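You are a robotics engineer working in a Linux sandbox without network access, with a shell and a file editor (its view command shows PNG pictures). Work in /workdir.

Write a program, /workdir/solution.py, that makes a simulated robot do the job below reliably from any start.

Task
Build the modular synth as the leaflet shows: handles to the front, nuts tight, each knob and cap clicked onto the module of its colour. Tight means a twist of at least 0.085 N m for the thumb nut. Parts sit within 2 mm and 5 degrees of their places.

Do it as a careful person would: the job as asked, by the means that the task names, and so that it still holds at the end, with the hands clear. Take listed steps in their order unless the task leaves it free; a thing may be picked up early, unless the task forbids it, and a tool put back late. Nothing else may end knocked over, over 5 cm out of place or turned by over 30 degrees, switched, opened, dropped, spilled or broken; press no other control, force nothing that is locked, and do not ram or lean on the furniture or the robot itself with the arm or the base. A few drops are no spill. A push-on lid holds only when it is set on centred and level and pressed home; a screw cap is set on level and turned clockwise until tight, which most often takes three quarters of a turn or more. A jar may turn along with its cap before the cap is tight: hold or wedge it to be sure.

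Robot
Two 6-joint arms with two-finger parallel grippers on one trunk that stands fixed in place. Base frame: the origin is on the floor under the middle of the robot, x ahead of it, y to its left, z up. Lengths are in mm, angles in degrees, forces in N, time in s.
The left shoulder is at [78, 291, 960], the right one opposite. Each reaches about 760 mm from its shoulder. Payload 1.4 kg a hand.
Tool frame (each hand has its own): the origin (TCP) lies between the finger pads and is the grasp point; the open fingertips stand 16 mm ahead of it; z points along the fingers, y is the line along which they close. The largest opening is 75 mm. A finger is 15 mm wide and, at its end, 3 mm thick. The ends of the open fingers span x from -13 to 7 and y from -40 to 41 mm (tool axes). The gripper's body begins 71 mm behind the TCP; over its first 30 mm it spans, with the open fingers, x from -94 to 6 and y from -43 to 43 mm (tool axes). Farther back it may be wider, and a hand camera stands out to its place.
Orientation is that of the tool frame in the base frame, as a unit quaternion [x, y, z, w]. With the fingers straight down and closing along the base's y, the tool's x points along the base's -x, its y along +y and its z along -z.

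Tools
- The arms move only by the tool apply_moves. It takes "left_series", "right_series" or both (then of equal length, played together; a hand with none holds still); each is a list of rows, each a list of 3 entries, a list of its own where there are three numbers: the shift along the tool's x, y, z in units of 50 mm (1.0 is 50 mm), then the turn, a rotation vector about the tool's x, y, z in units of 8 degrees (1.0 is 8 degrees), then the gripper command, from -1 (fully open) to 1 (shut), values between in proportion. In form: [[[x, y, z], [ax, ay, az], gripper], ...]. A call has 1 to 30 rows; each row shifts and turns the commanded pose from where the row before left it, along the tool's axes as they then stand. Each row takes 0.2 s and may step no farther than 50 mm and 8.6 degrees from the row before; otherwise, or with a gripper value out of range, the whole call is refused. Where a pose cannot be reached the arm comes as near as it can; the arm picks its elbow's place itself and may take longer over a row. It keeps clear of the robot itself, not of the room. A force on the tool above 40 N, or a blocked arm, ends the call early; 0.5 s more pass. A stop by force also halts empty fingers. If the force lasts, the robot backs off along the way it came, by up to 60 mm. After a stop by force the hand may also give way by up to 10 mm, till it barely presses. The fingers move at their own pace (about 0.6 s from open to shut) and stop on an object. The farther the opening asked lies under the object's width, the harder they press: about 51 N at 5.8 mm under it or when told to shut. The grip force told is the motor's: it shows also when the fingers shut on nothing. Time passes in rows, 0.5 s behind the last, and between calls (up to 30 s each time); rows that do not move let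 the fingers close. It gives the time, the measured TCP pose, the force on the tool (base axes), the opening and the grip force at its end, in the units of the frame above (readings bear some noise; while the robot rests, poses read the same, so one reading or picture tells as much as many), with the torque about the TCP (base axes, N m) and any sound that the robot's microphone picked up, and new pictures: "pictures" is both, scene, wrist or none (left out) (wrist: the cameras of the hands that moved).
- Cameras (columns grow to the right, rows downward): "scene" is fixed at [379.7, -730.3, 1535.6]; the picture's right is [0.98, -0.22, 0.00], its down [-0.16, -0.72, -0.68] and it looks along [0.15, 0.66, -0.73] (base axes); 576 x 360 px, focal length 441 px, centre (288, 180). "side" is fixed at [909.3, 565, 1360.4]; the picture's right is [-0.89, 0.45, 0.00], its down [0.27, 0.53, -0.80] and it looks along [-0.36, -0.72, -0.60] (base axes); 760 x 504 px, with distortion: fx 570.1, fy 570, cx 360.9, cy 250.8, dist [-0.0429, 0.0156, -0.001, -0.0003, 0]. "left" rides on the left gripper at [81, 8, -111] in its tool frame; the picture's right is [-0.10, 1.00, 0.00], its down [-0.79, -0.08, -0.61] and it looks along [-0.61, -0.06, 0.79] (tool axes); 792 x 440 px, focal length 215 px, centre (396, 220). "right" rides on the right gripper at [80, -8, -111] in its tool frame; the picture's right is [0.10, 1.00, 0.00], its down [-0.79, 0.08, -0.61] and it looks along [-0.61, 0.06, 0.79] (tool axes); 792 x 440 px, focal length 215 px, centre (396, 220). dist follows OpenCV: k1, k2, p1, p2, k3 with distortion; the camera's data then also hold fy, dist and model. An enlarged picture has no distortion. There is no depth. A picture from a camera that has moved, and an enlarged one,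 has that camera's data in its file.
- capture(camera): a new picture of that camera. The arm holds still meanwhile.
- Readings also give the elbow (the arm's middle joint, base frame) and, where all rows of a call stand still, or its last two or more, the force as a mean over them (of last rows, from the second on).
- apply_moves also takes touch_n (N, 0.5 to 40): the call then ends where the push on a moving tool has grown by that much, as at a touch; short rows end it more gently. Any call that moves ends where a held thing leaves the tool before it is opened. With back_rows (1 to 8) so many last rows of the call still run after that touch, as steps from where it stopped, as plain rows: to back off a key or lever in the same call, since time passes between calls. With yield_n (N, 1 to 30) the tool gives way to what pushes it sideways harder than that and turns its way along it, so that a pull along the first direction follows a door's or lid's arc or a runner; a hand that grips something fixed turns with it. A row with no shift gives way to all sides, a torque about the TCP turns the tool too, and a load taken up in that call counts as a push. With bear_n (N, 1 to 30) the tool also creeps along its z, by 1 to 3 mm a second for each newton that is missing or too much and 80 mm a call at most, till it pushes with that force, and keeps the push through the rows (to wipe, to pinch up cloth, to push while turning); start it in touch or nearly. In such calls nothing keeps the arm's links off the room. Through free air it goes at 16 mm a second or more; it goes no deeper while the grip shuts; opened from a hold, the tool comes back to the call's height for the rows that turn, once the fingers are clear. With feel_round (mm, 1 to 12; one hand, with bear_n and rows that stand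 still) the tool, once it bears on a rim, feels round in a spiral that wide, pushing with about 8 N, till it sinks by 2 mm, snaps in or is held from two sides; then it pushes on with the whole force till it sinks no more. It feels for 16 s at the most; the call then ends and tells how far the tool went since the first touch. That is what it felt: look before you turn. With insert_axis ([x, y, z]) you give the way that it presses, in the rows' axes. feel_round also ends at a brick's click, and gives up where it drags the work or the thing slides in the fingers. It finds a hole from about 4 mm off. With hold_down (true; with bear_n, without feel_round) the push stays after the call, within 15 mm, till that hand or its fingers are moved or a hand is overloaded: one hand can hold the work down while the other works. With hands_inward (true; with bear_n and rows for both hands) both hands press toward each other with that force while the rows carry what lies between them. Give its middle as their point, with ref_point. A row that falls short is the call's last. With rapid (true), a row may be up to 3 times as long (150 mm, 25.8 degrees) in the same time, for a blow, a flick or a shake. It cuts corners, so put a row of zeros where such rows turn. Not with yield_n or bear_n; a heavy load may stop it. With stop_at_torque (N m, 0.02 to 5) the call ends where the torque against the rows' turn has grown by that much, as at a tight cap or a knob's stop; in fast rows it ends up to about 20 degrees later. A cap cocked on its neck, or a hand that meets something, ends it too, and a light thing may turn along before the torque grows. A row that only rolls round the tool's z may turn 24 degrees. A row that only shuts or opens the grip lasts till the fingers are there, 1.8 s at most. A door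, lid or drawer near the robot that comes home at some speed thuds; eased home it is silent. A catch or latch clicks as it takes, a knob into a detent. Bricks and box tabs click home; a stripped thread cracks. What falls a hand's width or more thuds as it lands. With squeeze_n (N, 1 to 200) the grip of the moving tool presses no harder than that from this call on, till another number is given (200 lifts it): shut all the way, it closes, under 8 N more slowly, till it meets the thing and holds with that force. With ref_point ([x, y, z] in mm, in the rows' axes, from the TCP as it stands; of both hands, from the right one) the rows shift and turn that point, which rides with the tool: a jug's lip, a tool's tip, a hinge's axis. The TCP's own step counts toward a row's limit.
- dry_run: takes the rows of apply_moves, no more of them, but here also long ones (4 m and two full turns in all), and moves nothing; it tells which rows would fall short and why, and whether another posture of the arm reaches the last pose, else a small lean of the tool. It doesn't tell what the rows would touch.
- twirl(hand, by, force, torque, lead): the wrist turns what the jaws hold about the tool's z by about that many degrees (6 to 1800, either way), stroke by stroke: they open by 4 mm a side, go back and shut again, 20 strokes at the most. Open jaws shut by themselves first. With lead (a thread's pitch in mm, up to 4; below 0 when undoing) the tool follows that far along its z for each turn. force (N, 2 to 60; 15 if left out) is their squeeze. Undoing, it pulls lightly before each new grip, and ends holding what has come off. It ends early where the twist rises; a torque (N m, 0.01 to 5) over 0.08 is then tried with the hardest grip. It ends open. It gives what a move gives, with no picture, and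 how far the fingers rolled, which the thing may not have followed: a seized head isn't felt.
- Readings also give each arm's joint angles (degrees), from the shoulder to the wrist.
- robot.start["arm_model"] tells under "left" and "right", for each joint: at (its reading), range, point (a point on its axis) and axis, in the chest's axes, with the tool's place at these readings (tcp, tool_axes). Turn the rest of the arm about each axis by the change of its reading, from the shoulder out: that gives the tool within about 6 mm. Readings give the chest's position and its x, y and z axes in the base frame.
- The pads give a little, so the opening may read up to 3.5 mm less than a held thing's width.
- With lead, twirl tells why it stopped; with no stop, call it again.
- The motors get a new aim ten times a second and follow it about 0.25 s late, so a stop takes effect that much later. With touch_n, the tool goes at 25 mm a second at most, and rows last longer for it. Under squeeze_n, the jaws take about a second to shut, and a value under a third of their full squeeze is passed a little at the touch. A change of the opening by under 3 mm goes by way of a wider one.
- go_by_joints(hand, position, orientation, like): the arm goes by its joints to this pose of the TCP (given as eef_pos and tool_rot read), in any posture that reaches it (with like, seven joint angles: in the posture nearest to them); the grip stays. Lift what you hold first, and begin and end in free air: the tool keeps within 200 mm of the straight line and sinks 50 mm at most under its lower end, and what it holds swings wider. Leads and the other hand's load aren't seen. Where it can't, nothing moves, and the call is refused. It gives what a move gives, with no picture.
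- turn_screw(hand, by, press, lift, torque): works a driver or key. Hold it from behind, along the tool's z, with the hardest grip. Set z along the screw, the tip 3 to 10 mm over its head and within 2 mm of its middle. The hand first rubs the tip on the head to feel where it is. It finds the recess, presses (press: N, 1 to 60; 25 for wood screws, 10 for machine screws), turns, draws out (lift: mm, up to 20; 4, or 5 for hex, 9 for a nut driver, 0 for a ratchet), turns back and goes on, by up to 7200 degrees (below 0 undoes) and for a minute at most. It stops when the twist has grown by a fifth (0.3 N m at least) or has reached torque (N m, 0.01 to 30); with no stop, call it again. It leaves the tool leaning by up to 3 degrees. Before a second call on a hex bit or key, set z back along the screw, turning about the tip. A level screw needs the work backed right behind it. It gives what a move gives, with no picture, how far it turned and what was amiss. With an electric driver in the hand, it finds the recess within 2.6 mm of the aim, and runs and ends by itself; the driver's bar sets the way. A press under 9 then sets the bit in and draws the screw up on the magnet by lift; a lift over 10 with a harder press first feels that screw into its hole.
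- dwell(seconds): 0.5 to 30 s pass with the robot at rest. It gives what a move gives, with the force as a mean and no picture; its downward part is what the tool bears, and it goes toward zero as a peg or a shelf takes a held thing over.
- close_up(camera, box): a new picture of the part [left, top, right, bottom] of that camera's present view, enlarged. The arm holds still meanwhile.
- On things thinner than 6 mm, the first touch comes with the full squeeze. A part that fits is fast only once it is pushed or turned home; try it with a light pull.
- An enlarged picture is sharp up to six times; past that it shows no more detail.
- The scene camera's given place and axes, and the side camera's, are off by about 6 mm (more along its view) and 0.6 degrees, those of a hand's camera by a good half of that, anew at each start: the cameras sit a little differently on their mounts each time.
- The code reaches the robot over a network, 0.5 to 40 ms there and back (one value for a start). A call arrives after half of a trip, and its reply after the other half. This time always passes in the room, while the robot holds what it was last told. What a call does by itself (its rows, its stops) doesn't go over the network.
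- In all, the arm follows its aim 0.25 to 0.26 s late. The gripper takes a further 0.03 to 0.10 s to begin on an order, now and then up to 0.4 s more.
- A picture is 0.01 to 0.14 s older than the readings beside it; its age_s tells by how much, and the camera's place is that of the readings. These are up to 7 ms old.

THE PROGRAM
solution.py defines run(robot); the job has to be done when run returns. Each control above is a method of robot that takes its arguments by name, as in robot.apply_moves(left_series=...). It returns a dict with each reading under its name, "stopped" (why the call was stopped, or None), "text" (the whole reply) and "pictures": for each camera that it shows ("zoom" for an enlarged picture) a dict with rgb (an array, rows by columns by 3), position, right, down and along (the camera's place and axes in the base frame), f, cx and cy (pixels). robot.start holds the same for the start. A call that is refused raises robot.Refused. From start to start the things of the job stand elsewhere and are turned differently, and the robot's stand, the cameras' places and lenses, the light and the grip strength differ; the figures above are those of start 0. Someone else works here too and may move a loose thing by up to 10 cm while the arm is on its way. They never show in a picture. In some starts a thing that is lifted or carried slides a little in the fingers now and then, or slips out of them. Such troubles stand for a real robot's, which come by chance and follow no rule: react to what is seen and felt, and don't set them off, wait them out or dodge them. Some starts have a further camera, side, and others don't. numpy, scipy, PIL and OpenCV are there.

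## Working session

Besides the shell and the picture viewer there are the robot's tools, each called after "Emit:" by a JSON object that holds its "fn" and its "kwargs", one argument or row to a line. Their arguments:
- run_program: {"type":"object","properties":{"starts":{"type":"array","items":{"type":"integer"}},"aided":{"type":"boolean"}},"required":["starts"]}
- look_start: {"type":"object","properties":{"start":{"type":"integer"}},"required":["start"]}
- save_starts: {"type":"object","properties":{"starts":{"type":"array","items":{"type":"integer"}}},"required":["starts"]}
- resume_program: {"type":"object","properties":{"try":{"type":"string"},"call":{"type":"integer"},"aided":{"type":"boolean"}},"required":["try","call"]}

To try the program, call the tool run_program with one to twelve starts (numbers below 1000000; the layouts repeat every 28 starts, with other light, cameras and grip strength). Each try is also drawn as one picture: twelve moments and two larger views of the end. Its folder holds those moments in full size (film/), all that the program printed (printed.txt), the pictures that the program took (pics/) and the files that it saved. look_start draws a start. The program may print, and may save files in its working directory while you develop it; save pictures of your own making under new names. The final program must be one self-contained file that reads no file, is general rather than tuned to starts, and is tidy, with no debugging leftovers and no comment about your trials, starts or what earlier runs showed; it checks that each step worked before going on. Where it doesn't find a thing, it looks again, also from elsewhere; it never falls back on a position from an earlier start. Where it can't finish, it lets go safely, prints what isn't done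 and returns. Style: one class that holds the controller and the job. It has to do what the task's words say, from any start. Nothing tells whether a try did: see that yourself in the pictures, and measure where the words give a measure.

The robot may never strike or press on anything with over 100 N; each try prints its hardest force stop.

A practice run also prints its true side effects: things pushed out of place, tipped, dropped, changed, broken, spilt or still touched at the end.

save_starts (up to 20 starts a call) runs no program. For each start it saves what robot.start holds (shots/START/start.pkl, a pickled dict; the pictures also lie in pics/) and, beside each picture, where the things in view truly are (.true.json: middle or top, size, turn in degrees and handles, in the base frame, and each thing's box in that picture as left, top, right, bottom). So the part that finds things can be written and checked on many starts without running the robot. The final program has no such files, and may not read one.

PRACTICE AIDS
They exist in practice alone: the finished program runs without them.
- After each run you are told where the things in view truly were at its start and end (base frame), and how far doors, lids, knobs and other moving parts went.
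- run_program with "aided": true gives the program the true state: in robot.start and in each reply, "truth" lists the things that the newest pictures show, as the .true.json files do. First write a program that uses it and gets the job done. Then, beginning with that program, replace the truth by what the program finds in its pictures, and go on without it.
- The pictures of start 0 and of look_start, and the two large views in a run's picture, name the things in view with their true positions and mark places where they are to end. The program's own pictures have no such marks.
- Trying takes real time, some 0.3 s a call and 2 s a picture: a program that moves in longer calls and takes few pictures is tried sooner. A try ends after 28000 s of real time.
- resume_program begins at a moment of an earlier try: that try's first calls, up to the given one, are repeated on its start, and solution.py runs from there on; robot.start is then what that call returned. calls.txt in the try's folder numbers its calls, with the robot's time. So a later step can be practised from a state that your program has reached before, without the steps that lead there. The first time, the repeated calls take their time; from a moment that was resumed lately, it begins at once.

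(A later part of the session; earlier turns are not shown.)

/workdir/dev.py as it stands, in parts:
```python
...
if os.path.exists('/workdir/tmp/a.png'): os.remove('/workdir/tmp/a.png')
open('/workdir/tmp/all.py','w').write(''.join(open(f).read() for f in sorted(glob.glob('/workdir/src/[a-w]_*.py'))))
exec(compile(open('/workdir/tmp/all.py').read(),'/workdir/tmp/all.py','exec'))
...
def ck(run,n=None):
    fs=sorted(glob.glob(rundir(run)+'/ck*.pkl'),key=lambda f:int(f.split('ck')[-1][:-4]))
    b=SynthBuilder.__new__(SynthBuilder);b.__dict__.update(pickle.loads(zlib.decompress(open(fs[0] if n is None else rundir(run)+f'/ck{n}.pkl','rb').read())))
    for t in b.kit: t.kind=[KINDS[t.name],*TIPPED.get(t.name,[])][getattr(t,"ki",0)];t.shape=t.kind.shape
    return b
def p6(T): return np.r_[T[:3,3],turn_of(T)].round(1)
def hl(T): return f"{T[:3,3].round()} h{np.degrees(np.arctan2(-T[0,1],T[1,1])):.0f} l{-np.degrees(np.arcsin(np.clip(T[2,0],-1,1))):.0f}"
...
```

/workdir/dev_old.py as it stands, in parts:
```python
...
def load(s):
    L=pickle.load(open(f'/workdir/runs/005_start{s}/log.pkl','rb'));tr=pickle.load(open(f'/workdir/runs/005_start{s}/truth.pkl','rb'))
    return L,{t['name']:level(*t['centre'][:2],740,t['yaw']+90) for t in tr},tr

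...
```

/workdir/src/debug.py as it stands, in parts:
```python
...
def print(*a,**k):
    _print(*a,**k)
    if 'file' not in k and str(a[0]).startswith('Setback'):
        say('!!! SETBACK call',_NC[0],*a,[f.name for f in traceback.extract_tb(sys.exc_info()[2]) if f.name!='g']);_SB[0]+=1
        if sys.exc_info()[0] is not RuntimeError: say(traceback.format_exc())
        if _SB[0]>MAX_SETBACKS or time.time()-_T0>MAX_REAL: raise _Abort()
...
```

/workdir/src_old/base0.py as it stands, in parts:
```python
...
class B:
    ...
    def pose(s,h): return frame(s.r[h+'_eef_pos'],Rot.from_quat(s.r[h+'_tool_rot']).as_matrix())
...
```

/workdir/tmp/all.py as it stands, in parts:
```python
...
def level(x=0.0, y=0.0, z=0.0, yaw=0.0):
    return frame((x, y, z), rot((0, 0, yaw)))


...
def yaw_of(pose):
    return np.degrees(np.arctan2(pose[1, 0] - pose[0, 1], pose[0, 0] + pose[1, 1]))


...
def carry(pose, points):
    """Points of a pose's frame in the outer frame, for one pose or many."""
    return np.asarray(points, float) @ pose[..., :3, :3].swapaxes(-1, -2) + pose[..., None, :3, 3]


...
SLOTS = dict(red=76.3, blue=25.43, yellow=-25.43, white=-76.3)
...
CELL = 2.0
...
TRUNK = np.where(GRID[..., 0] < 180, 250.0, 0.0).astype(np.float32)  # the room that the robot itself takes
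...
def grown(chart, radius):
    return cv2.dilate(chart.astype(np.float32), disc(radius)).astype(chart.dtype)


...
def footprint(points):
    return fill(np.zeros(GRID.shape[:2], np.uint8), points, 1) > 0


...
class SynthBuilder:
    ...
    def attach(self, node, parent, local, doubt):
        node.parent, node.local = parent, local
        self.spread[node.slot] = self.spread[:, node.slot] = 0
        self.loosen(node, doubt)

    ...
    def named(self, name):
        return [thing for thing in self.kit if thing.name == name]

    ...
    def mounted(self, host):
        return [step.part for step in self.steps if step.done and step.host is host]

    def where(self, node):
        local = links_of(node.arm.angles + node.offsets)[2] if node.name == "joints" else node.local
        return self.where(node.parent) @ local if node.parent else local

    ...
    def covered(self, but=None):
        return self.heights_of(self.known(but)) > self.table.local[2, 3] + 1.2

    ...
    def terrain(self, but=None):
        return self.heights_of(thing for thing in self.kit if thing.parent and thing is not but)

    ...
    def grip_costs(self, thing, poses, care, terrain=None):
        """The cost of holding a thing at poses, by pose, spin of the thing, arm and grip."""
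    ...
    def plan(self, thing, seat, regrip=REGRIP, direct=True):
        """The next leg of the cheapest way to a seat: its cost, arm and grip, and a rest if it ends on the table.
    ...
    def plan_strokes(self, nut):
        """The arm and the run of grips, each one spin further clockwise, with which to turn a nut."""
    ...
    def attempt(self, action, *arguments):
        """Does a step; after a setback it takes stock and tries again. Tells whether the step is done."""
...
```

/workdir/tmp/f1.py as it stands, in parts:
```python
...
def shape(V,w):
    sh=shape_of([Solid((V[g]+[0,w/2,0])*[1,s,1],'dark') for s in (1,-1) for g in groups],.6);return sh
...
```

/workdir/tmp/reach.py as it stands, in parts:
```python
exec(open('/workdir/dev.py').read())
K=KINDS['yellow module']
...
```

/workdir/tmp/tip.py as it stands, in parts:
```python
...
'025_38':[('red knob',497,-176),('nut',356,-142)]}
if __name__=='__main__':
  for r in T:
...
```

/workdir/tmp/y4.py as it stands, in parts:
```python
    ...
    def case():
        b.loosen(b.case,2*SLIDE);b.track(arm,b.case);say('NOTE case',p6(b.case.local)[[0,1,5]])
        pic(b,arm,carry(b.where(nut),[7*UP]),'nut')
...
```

View /workdir/tmp/b.png

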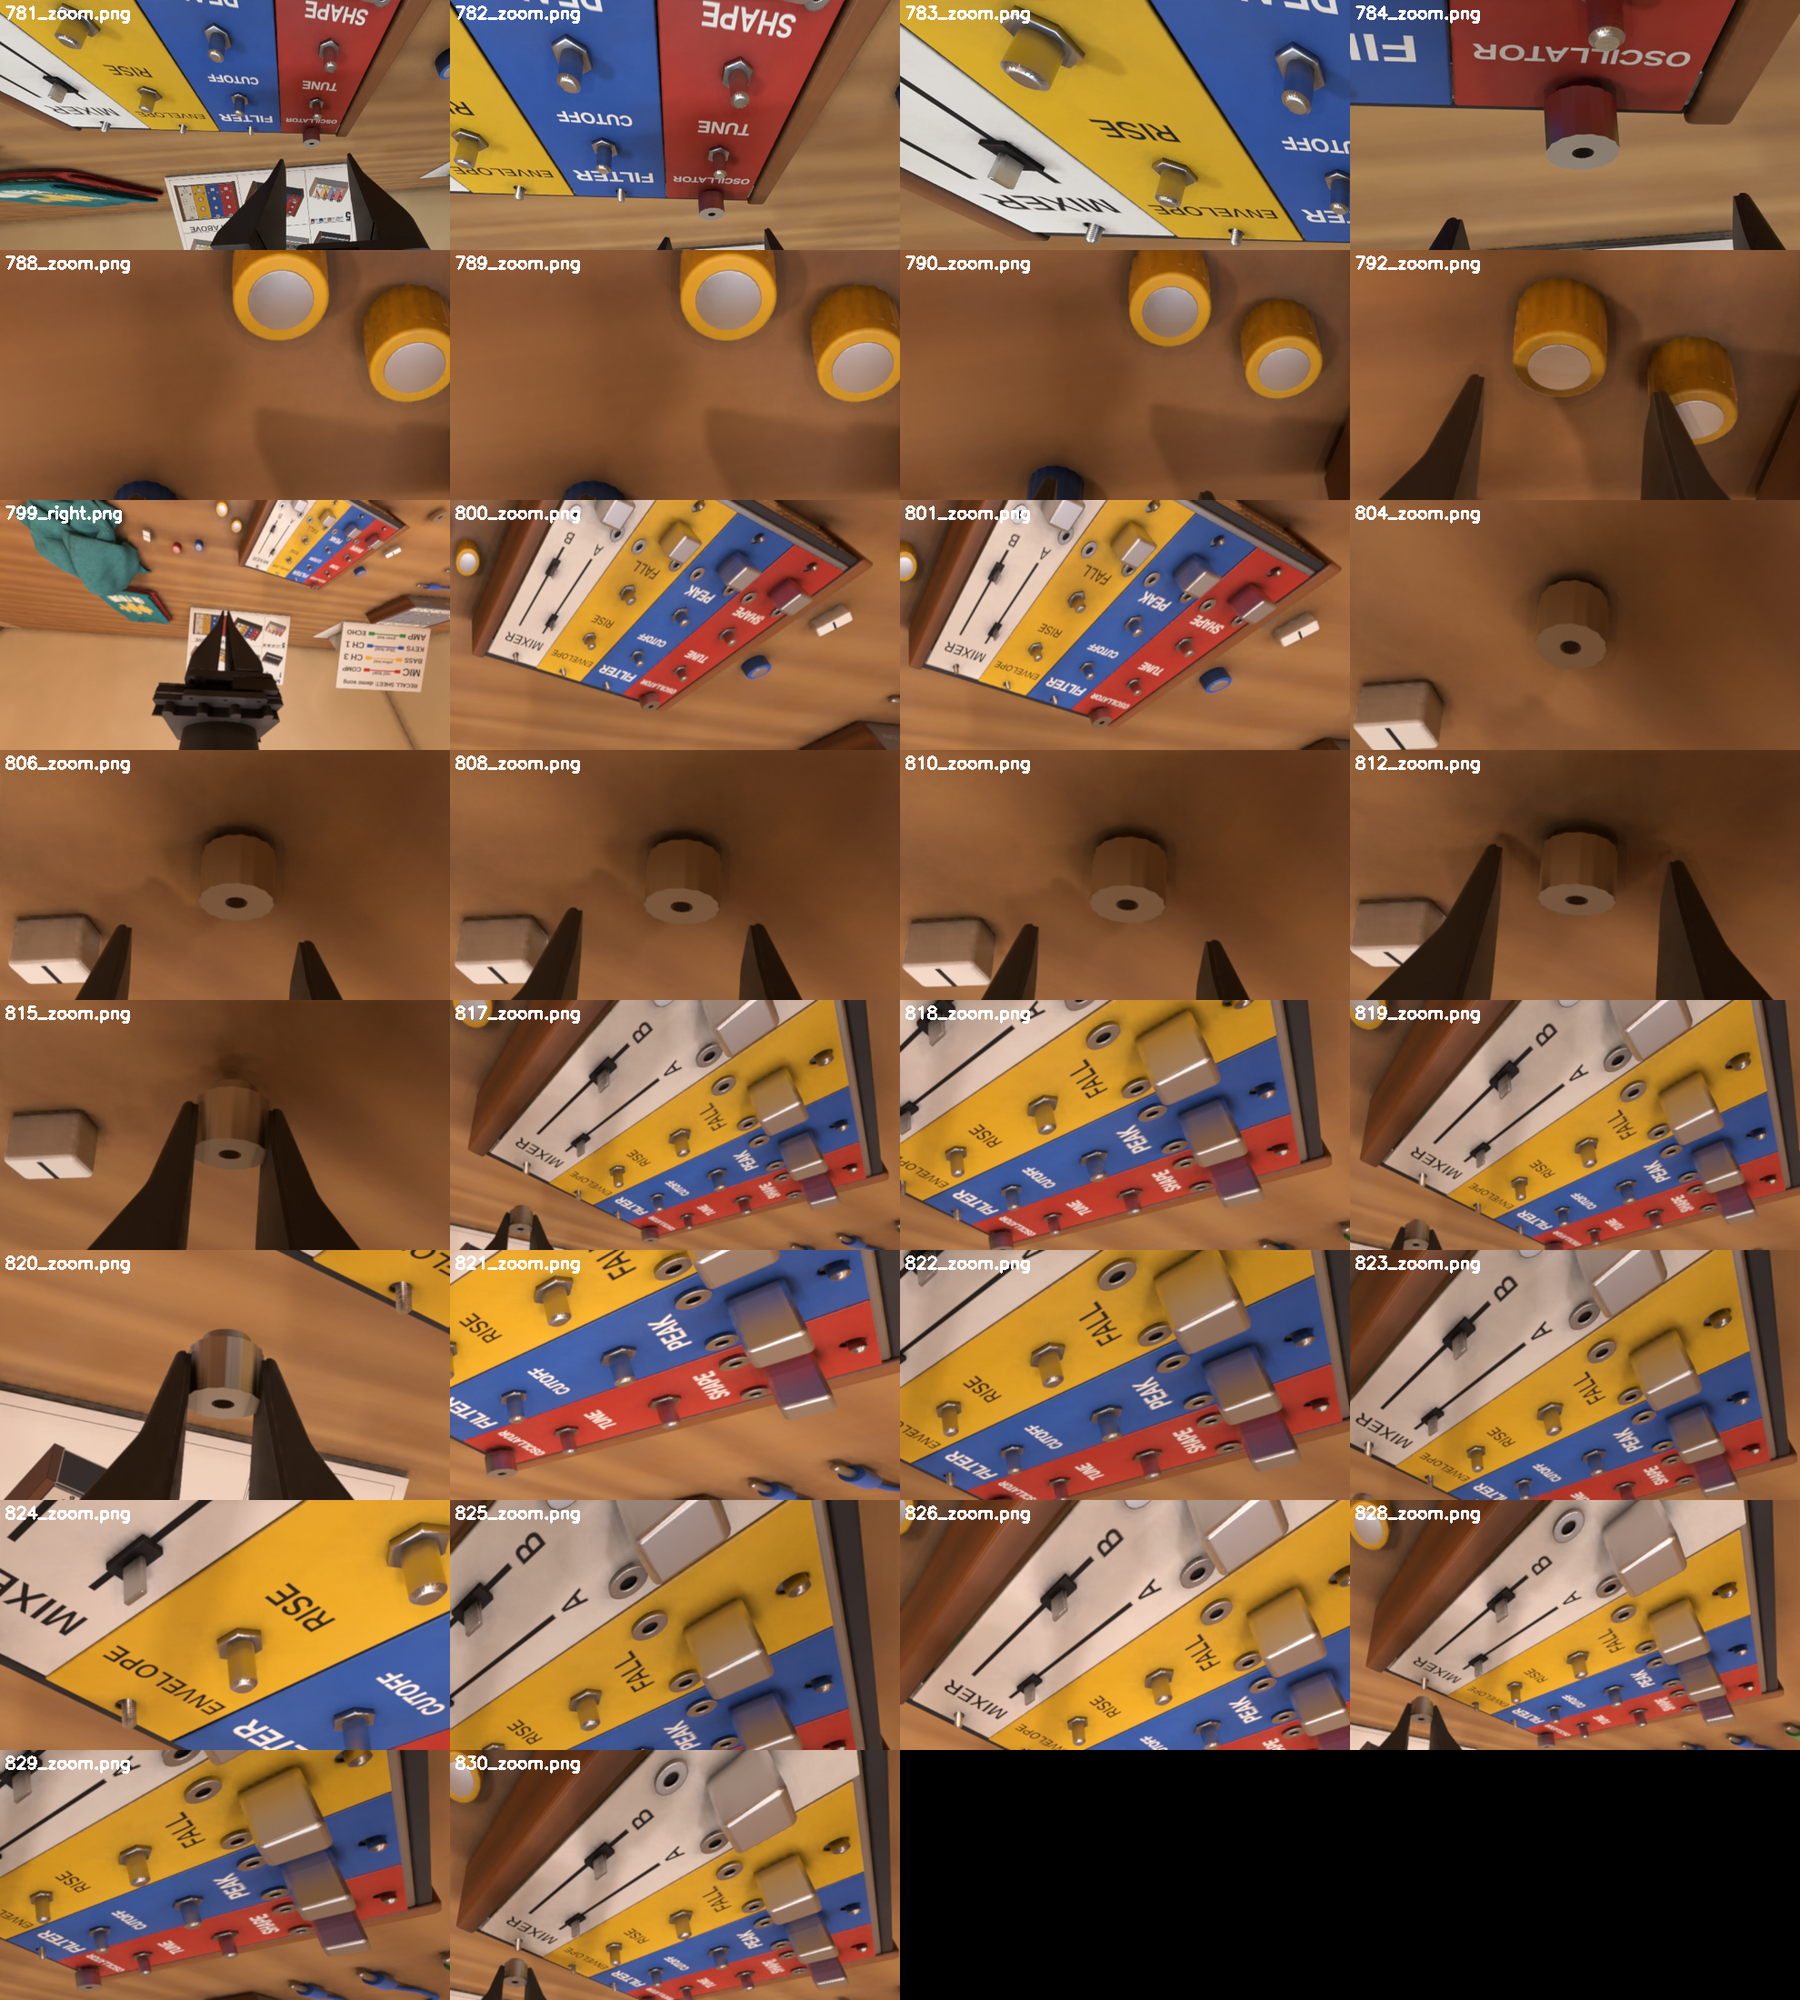

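View /workdir/tmp/a.png

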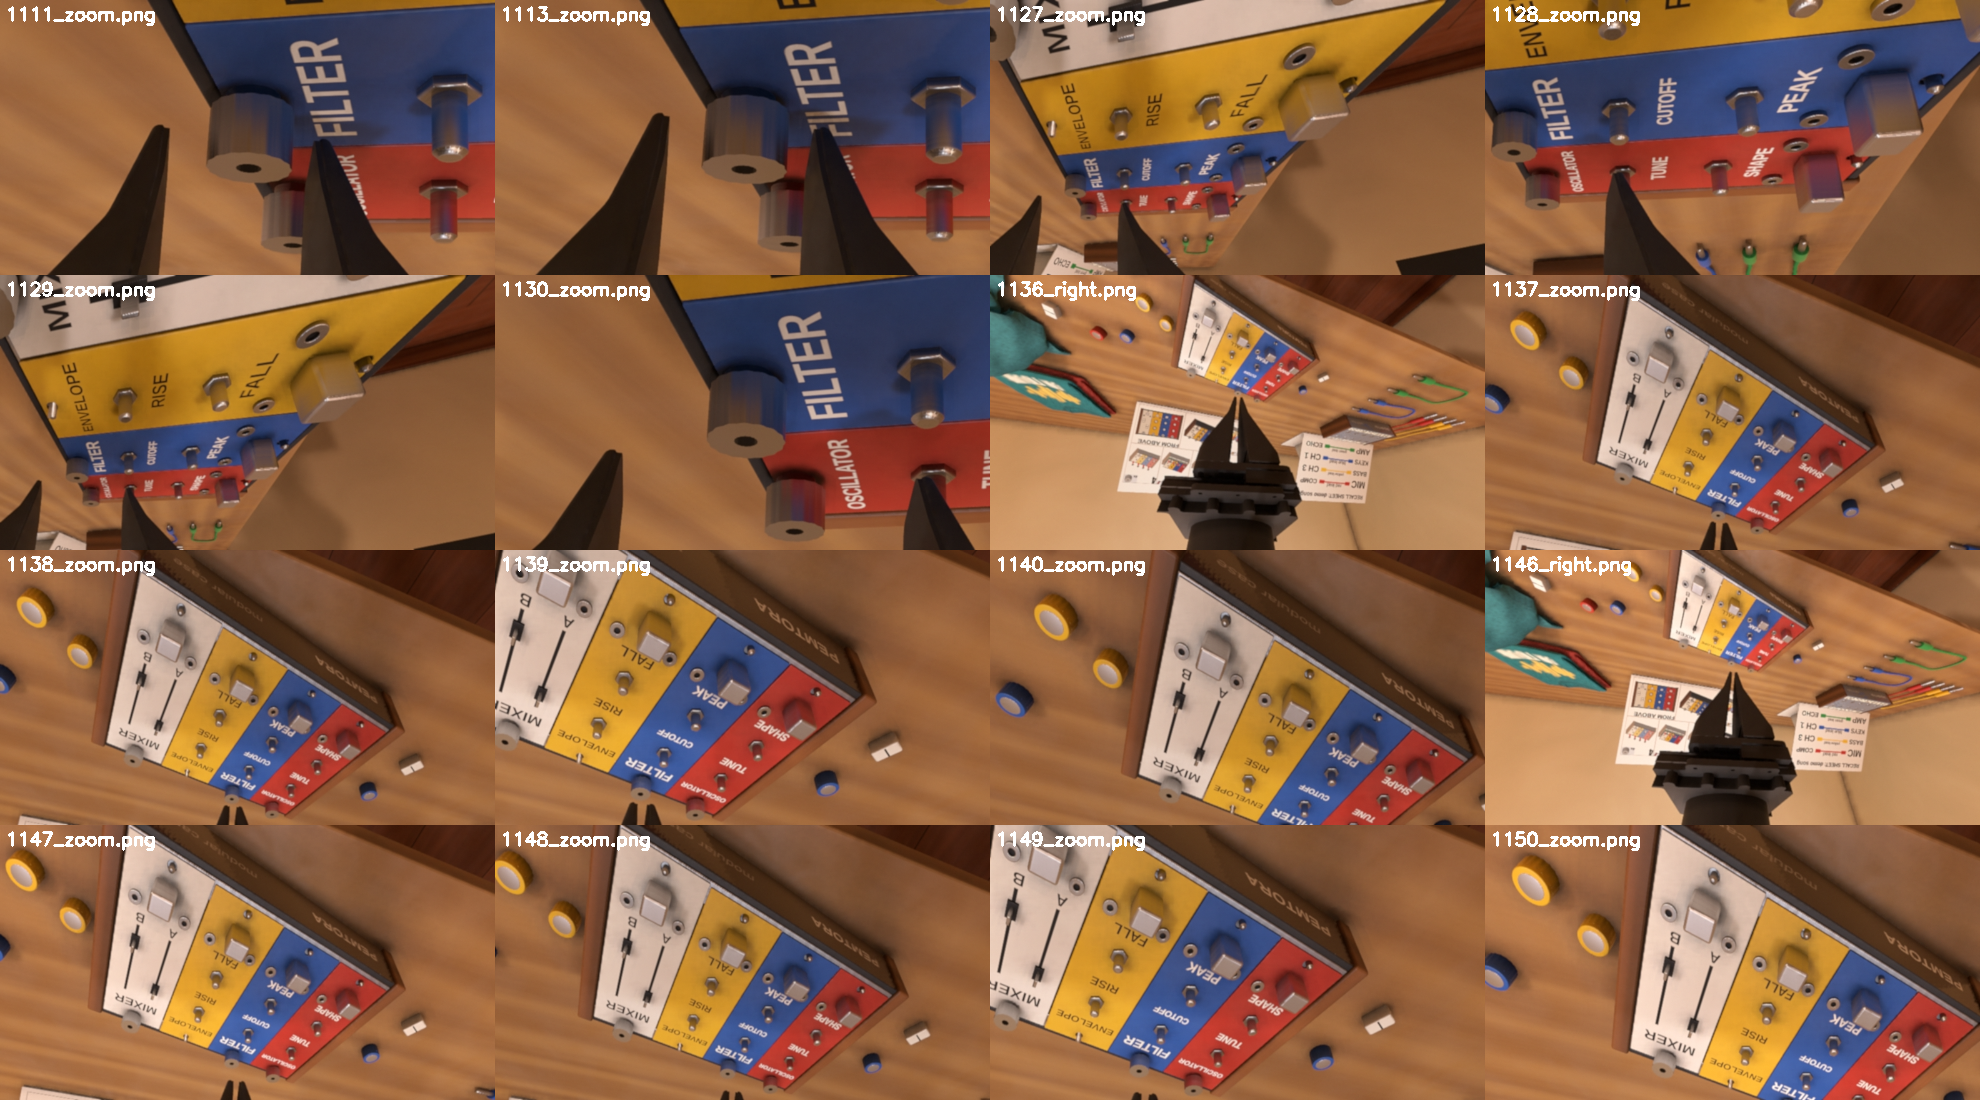

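```bash
cd /workdir && ls tmp/*.py | tr '\n' ' '; echo; grep -l "plan_case" tmp/*.py | tr '\n' ' '; nproc; cat > tmp/moves.py <<'EOF'
import glob,re,ast,numpy as np
for f in sorted(glob.glob('runs/0[23]*/o.txt')):
    if not re.search('0(22|23|24|28|29|31|32)_',f): continue
    S=[(l.split()[0],ast.literal_eval(re.search(r'SURVEY (\[.*\]) MISSING',l)[1])) for l in open(f) if ' SURVEY ' in l]
    L=open(f).read()
    m=re.search(r'(\d+) !!! SETBACK.*the (.*) is not seen where',L)
    if m and len(S)>1:
        t=int(m[1]);aft=[s for tt,s in S if int(tt)>=t]
        if not aft: continue
        a=[x[1:] for x in S[0][1] if x[0]==m[2]];b=[x[1:] for x in aft[0] if x[0]==m[2]]
        print(f[5:18],t,m[2],a,'->',b)
EOF
python tmp/moves.py
cat > tmp/moves2.py <<'EOF'
import glob,json,os,numpy as np
for d in ['033_start17','033_start19','034_start7006','034_start10033','034_start6053']:
    f=sorted(glob.glob(f'runs/{d}/pics/*zoom.json'),key=lambda p:int(os.path.basename(p).split('_')[0]))
    J=[json.load(open(p)) for p in f]
    if d=='033_start17': print(J[0])
    i=max(range(60,len(J)),key=lambda k:J[k]['position'][0]);print(d,f[i],J[i]['position'],J[i]['along'])
EOF
python tmp/moves2.py
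```

```text
tmp/all.py tmp/bun.py tmp/bun2.py tmp/bun3.py tmp/bun4.py tmp/c1.py tmp/c2.py tmp/c3.py tmp/c4.py tmp/calls.py tmp/crop.py tmp/e.py tmp/e1.py tmp/e2.py tmp/e3.py tmp/e60.py tmp/e61.py tmp/e62.py tmp/e63.py tmp/e64.py tmp/e65.py tmp/e66.py tmp/ends.py tmp/f1.py tmp/g1.py tmp/g2.py tmp/g3.py tmp/g4.py tmp/g5.py tmp/g6.py tmp/h1.py tmp/h2.py tmp/h3.py tmp/k.py tmp/lead.py tmp/m1.py tmp/m2.py tmp/m3.py tmp/m4.py tmp/p.py tmp/pairs.py tmp/q.py tmp/r.py tmp/r1.py tmp/r2.py tmp/r3.py tmp/r4.py tmp/reach.py tmp/res.py tmp/s1.py tmp/s2.py tmp/s3.py tmp/s4.py tmp/seats033.py tmp/seq.py tmp/setb.py tmp/slips.py tmp/solution_before_wrap.py tmp/solution_run034.py tmp/tip.py tmp/tip2.py tmp/v.py tmp/v2.py tmp/v3.py tmp/v4.py tmp/v5.py tmp/x1.py tmp/x2.py tmp/x3.py tmp/x4.py tmp/x5.py tmp/x6.py tmp/x7.py tmp/x8.py tmp/y1.py tmp/y2.py tmp/y3.py tmp/y4.py tmp/y5.py tmp/y6.py tmp/y7.py tmp/y8.py 
tmp/all.py tmp/c4.py tmp/e1.py tmp/solution_before_wrap.py tmp/solution_run034.py tmp/y1.py 2
022_start28/o 412 case [(637, -63, -6)] -> [(452, -46, -11)]
022_start3/o. 410 case [(580, 38, -13)] -> [(420, 14, -16)]
022_start30/o 293 case [(481, 44, -7)] -> [(416, 43, 1)]
023_start29/o 311 yellow module [(699, 274, 2)] -> [(507, 403, 15)]
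023_start32/o 327 white module [(531, -242, 1)] -> [(592, -250, 2)]
024_start34/o 788 nut [(544, 304, 0), (455, 190, 0), (415, 341, 0), (407, -118, 0)] -> [(610, 236, 0), (411, 341, 0)]
024_start35/o 780 nut [(422, 412, 0), (321, 221, 0), (425, 299, 0), (455, -53, 0)] -> [(318, 219, 0), (412, -125, 0)]
028_start11/o 1172 red knob [(307, -101, 0), (358, -212, 0)] -> []
028_start40/o 1374 case [(581, -138, 2)] -> [(450, -103, -3)]
028_start41/o 1138 case [(560, 34, 11)] -> [(410, 45, 15)]
029_start57/o 316 yellow module [(705, 274, 2)] -> [(746, 289, 3)]
029_start59/o 110 nut [(497, 239, 0), (363, 286, 0), (369, 135, 0), (383, -31, 0)] -> [(496, 238, 0), (362, 285, 0), (335, 39, 0), (382, -32, 0)]
029_start60/o 73 board [(405, -37, 35)] -> [(371, 14, 35)]
031_start11/o 1028 cap [(339, 338, 32), (404, -176, -6)] -> [(259, 365, -14)]
031_start67/o 214 red module [(548, 353, -6)] -> [(503, 379, -6)]
031_start69/o 287 yellow module [(568, 219, 4)] -> [(499, 196, 4)]
032_start87/o 373 white module [(620, -152, 3)] -> [(682, -203, 4)]
032_start91/o 276 blue module [(510, -182, 5)] -> [(602, -154, 5)]
{'position': [279.3, 223.8, 1057.9], 'right': [0.098, 0.9952, -0.0016], 'down': [0.7606, -0.0739, 0.6449], 'along': [0.6417, -0.0644, -0.7643], 'f': 1289.8, 'cx': 402.6, 'cy': 237.4, 'age_s': 0.027}
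033_start17 runs/033_start17/pics/1395_zoom.json [543.7, 353.8, 834.9] [-0.1708, -0.8406, -0.514]
033_start19 runs/033_start19/pics/774_zoom.json [539.3, -133.5, 947.2] [-0.3489, 0.7406, -0.5743]
034_start7006 runs/034_start7006/pics/306_zoom.json [558.0, 244.9, 874.2] [0.8827, 0.3873, -0.266]
034_start10033 runs/034_start10033/pics/445_zoom.json [521.2, -241.0, 863.6] [0.8788, -0.1901, -0.4376]
034_start6053 runs/034_start6053/pics/336_zoom.json [561.3, 125.7, 847.1] [0.9286, 0.3663, -0.0602]
```

```bash
cd /workdir && cat > tmp/mc.py <<'EOF'
# planner-only simulation on perturbed layouts: mc.py first last [steps]
import os;os.environ['OMP_NUM_THREADS']=os.environ['OPENBLAS_NUM_THREADS']='1'
exec(open('/workdir/dev.py').read().replace("/workdir/tmp/all.py",f"/tmp/all{os.getpid()}.py"))
cv2.setNumThreads(1)
RUNS=[d.split('/')[-1].replace('start','') for d in sorted(glob.glob('/workdir/runs/032_*'))]
class Sim(SynthBuilder):
    def note(s,*a): s.log.append(' '.join(map(str,a)))
    def put(s,t,P):
        s.attach(t,s.table,level(*P[:2,3],0,yaw_of(P)),np.zeros(6))
    def free(s,t,P,gapmm=8):
        f=footprint(carry(P,t.shape.corners));far=min(norm(P[:2,3]-[60,300]),norm(P[:2,3]-[60,-300]))
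        if 'module' in t.name: H=P@level(-47);far=max(far,min(norm(H[:2,3]-[60,300]),norm(H[:2,3]-[60,-300]))-s.slack)
        return far<(640 if t.kind.small else 690) and not (grown(f,gapmm)&(s.covered(but=t)|~s.top)).any() and s.bare[f].mean()>.9
    def jog(s,t,most,turn,least=0):
        for _ in range(25):
            a=s.R.uniform(0,2*np.pi);r=s.R.uniform(least,most)
            P=level(r*np.cos(a),r*np.sin(a))@s.where(t)@level(yaw=turn())
            if s.free(t,P): s.put(t,P);s.bare|=grown(s.covered(),8)&s.top;s.clutter[s.bare]=s.table.local[2,3];return True
    def approach(s,t):
        s.n+=1
        if s.n==s.when and t is not s.case and s.jog(t,100,lambda:0,40):
            s.note('MOVED',t.name,p6(s.where(t))[[0,1,5]]);raise RuntimeError('moved')
    def pick(s,plan):
        s.approach(plan.thing);T=s.where(plan.thing)@plan.grip.pose;lean=np.degrees(np.arccos(-T[2,2]))
        s.note('pick',plan.thing.name,plan.arm.hand[0],hl(T),'w',plan.grip.width,f'cost {plan.cost:.0f}');s.worst=max(s.worst,plan.cost);s.lean=max(s.lean,lean);s.wide+=plan.grip.width>40
        s.last=plan
    def shift(s,plan): s.pick(plan);s.put(plan.thing,plan.rest@level(*s.R.normal(0,2,2)));s.note('  to',p6(plan.rest)[[0,1,5]])
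    def grasp(s,arm,t,grip): s.g=grip
    def track(s,*a):pass
    def follow(s,*a):pass
    def move(s,arm,route,pace):
        way=(route[0]-s.where(arm.tool))[:2,3];way*=1-20/norm(way)
        r=(s.where(s.case)[:3,:3]@s.g.pose[:3,3])[:2];turn=6*(r[0]*way[1]-r[1]*way[0])/norm(way)/110
        old=s.where(s.case);s.put(s.case,level(*(way+s.R.normal(0,4,2)))@old@level(yaw=turn));s.slides+=1;s.note('SLIDE',p6(old)[[0,1,5]],p6(s.where(s.case))[[0,1,5]],'mounted',len(s.mounted(s.case)),arm.hand,hl(s.g.pose))
    def leave_on_table(s,*a):pass
    def get_ready(s):pass
    def withdraw(s):pass
    def recover(s):
        s.lane=TRUNK<0
        for t in s.kit:
            if t.parent is s.lost: t.parent=s.table
    def insert(s,arm,step): step.part=s.last.thing;s.attach(step.part,step.host,step.seat,np.zeros(6))
    def click_on(s,*a):pass
    def settle(s,*a):pass
    def screw_down(s,arm,step): s.plan_strokes(step.part)
def blank(run,seed):
    b=ck(run);b.__class__=Sim;b.R=np.random.default_rng(seed);b.log=[];b.setbacks=[];b.n=b.worst=b.lean=b.slides=b.wide=b.when=0;b.slack=0
    return b
def shift_all(b,d):
    d=np.round(np.array(d)/CELL)
    for k in('top','bare','clutter'):
        c=getattr(b,k);setattr(b,k,cv2.warpAffine(c.astype(np.float32),np.array([[1,0,d[1]],[0,1,d[0]]]),c.shape[::-1],borderMode=cv2.BORDER_REPLICATE).astype(c.dtype))
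    for t in b.kit: t.local=level(*(d*CELL))@t.local
def make(seed,n):
    b=blank(RUNS[seed%len(RUNS)],seed);R=b.R
    shift_all(b,[R.uniform(580,675) if R.random()<.8 else R.uniform(470,580),R.uniform(-140,110)]-b.where(b.case)[:2,3])
    for t in b.kit[1:]:
        mod='module' in t.name
        if not b.jog(t,70,lambda:(180 if mod else R.uniform(0,360))*(R.random()<.07)+R.normal(0,12)) and not b.free(t,b.where(t),0): return make(seed+12*10007,n)
    b.when=R.integers(1,n+7)
    return b
def play(b,n):
    global print
    P=print;print=lambda *a:b.note(*a)
    b.attempt(b.place_case);ok=all(b.attempt(b.mount,st) for st in b.steps[:n]);print=P
    return ok
def exact(case,mods,run='032_84'):
    b=blank(run,0);shift_all(b,np.array(case[:2])-b.where(b.case)[:2,3]);b.put(b.case,level(*case[:2],0,case[2]+90))
    for c,m in zip(SLOTS,mods): b.put(b.named(c+' module')[0],level(*m[:2],0,m[2]+90))
    b.bare|=grown(b.covered(),8)&b.top;b.clutter[b.bare]=b.table.local[2,3]
    return b
if __name__=='__main__':
    n=int(sys.argv[3]) if len(sys.argv)>3 else 17
    if sys.argv[1]=='x':
        b=exact((643,-72,-94),[(711,216,-96),(583,-330,-91),(725,126,-75),(629,-243,-99)]);t0=time.time();print(play(b,5),time.time()-t0,*b.log,sep='\n');sys.exit()
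    for seed in range(int(sys.argv[1]),int(sys.argv[2])):
        t0=time.time();b=make(seed,n);ok=play(b,n)
        print(seed,'ok' if ok else 'FAIL',f'picks {b.n} slides {b.slides} worst {b.worst:.0f} lean {b.lean:.0f} wide {b.wide} t {time.time()-t0:.0f}',set(l for l in b.log if l.startswith('Setback') and 'moved' not in l) or '',flush=True)
        if len(sys.argv)>4: print(*b.log,sep='\n')
EOF
timeout 500 python tmp/mc.py x; timeout 300 python tmp/mc.py 0 3
```

```text
True
9.453696727752686
pick board r [483. -41. 756.] h113 l12 w 28 cost 7
  to [ 424. -316.   15.]
pick nut l [429. 100. 756.] h-30 l12 w 15 cost 6
  to [412. 152.   0.]
SLIDE [643. -72.  -4.] [451.9 -38.6 -10.1] mounted 0 right [ -33. -109.   53.] h-0 l24
pick board r [ 424. -316.  756.] h-75 l12 w 28 cost 0
pick red module l [661. 221. 783.] h-6 l28 w 14 cost 5
pick blue module r [ 535. -329.  784.] h-1 l12 w 14 cost 0
pick yellow module l [675. 113. 782.] h15 l44 w 14 cost 14
  to [592. 116. -30.]
pick yellow module l [554. 140. 784.] h-30 l12 w 14 cost 0
pick white module r [ 581. -235.  784.] h-9 l16 w 14 cost 1
0 ok picks 21 slides 1 worst 6 lean 28 wide 0 t 14 
1 ok picks 21 slides 1 worst 16 lean 40 wide 0 t 19 
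2 ok picks 24 slides 1 worst 12 lean 40 wide 0 t 17 
```

```bash
cd /workdir && cat > tmp/mc26.py <<'EOF'
import sys;sys.path.insert(0,'/workdir/tmp')
from mc import *
b=exact((643,-72,-94),[(711,216,-96),(583,-330,-91),(725,126,-75),(629,-243,-99)])
y=b.named('yellow module')[0]
for P in [(643,-72,0,-4),(462,-16,0,-12)]:
    b.put(b.case,level(*P))
    for t in b.kit:
        if t.kind.small or t.name=='board': t.parent=None
    print(P,b.grip_costs(y,b.where(y)[None],0.3,b.terrain(but=y)).min(),b.grip_costs(y,b.where(y)[None],0.3).min())
EOF
python tmp/mc26.py; (timeout 560 python tmp/mc.py 3 60 > tmp/mcA.txt 2>&1 & timeout 560 python tmp/mc.py 60 120 > tmp/mcB.txt 2>&1; wait); cat tmp/mcA.txt tmp/mcB.txt | wc -l; cat tmp/mcA.txt tmp/mcB.txt | awk '$2!="ok" || $8>25 || /Setback/'
```

```text
(643, -72, 0, -4) 2.9285042332234745 2.9285042332234745
(462, -16, 0, -12) inf 2.9285042332234745
75
/workdir/tmp/mc.py:24: RuntimeWarning: invalid value encountered in arccos
  s.approach(plan.thing);T=s.where(plan.thing)@plan.grip.pose;lean=np.degrees(np.arccos(-T[2,2]))
15 FAIL picks 6 slides 1 worst 11 lean 24 wide 0 t 11 {'Setback: no hand can bring the yellow module to its seat.'}
19 ok picks 22 slides 1 worst 34 lean 40 wide 0 t 16 
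22 FAIL picks 7 slides 1 worst 13 lean 44 wide 0 t 14 {'Setback: no hand can bring the yellow module to its seat.'}
26 ok picks 25 slides 1 worst 28 lean 44 wide 0 t 21 
35 ok picks 25 slides 1 worst 26 lean 44 wide 0 t 24 
```

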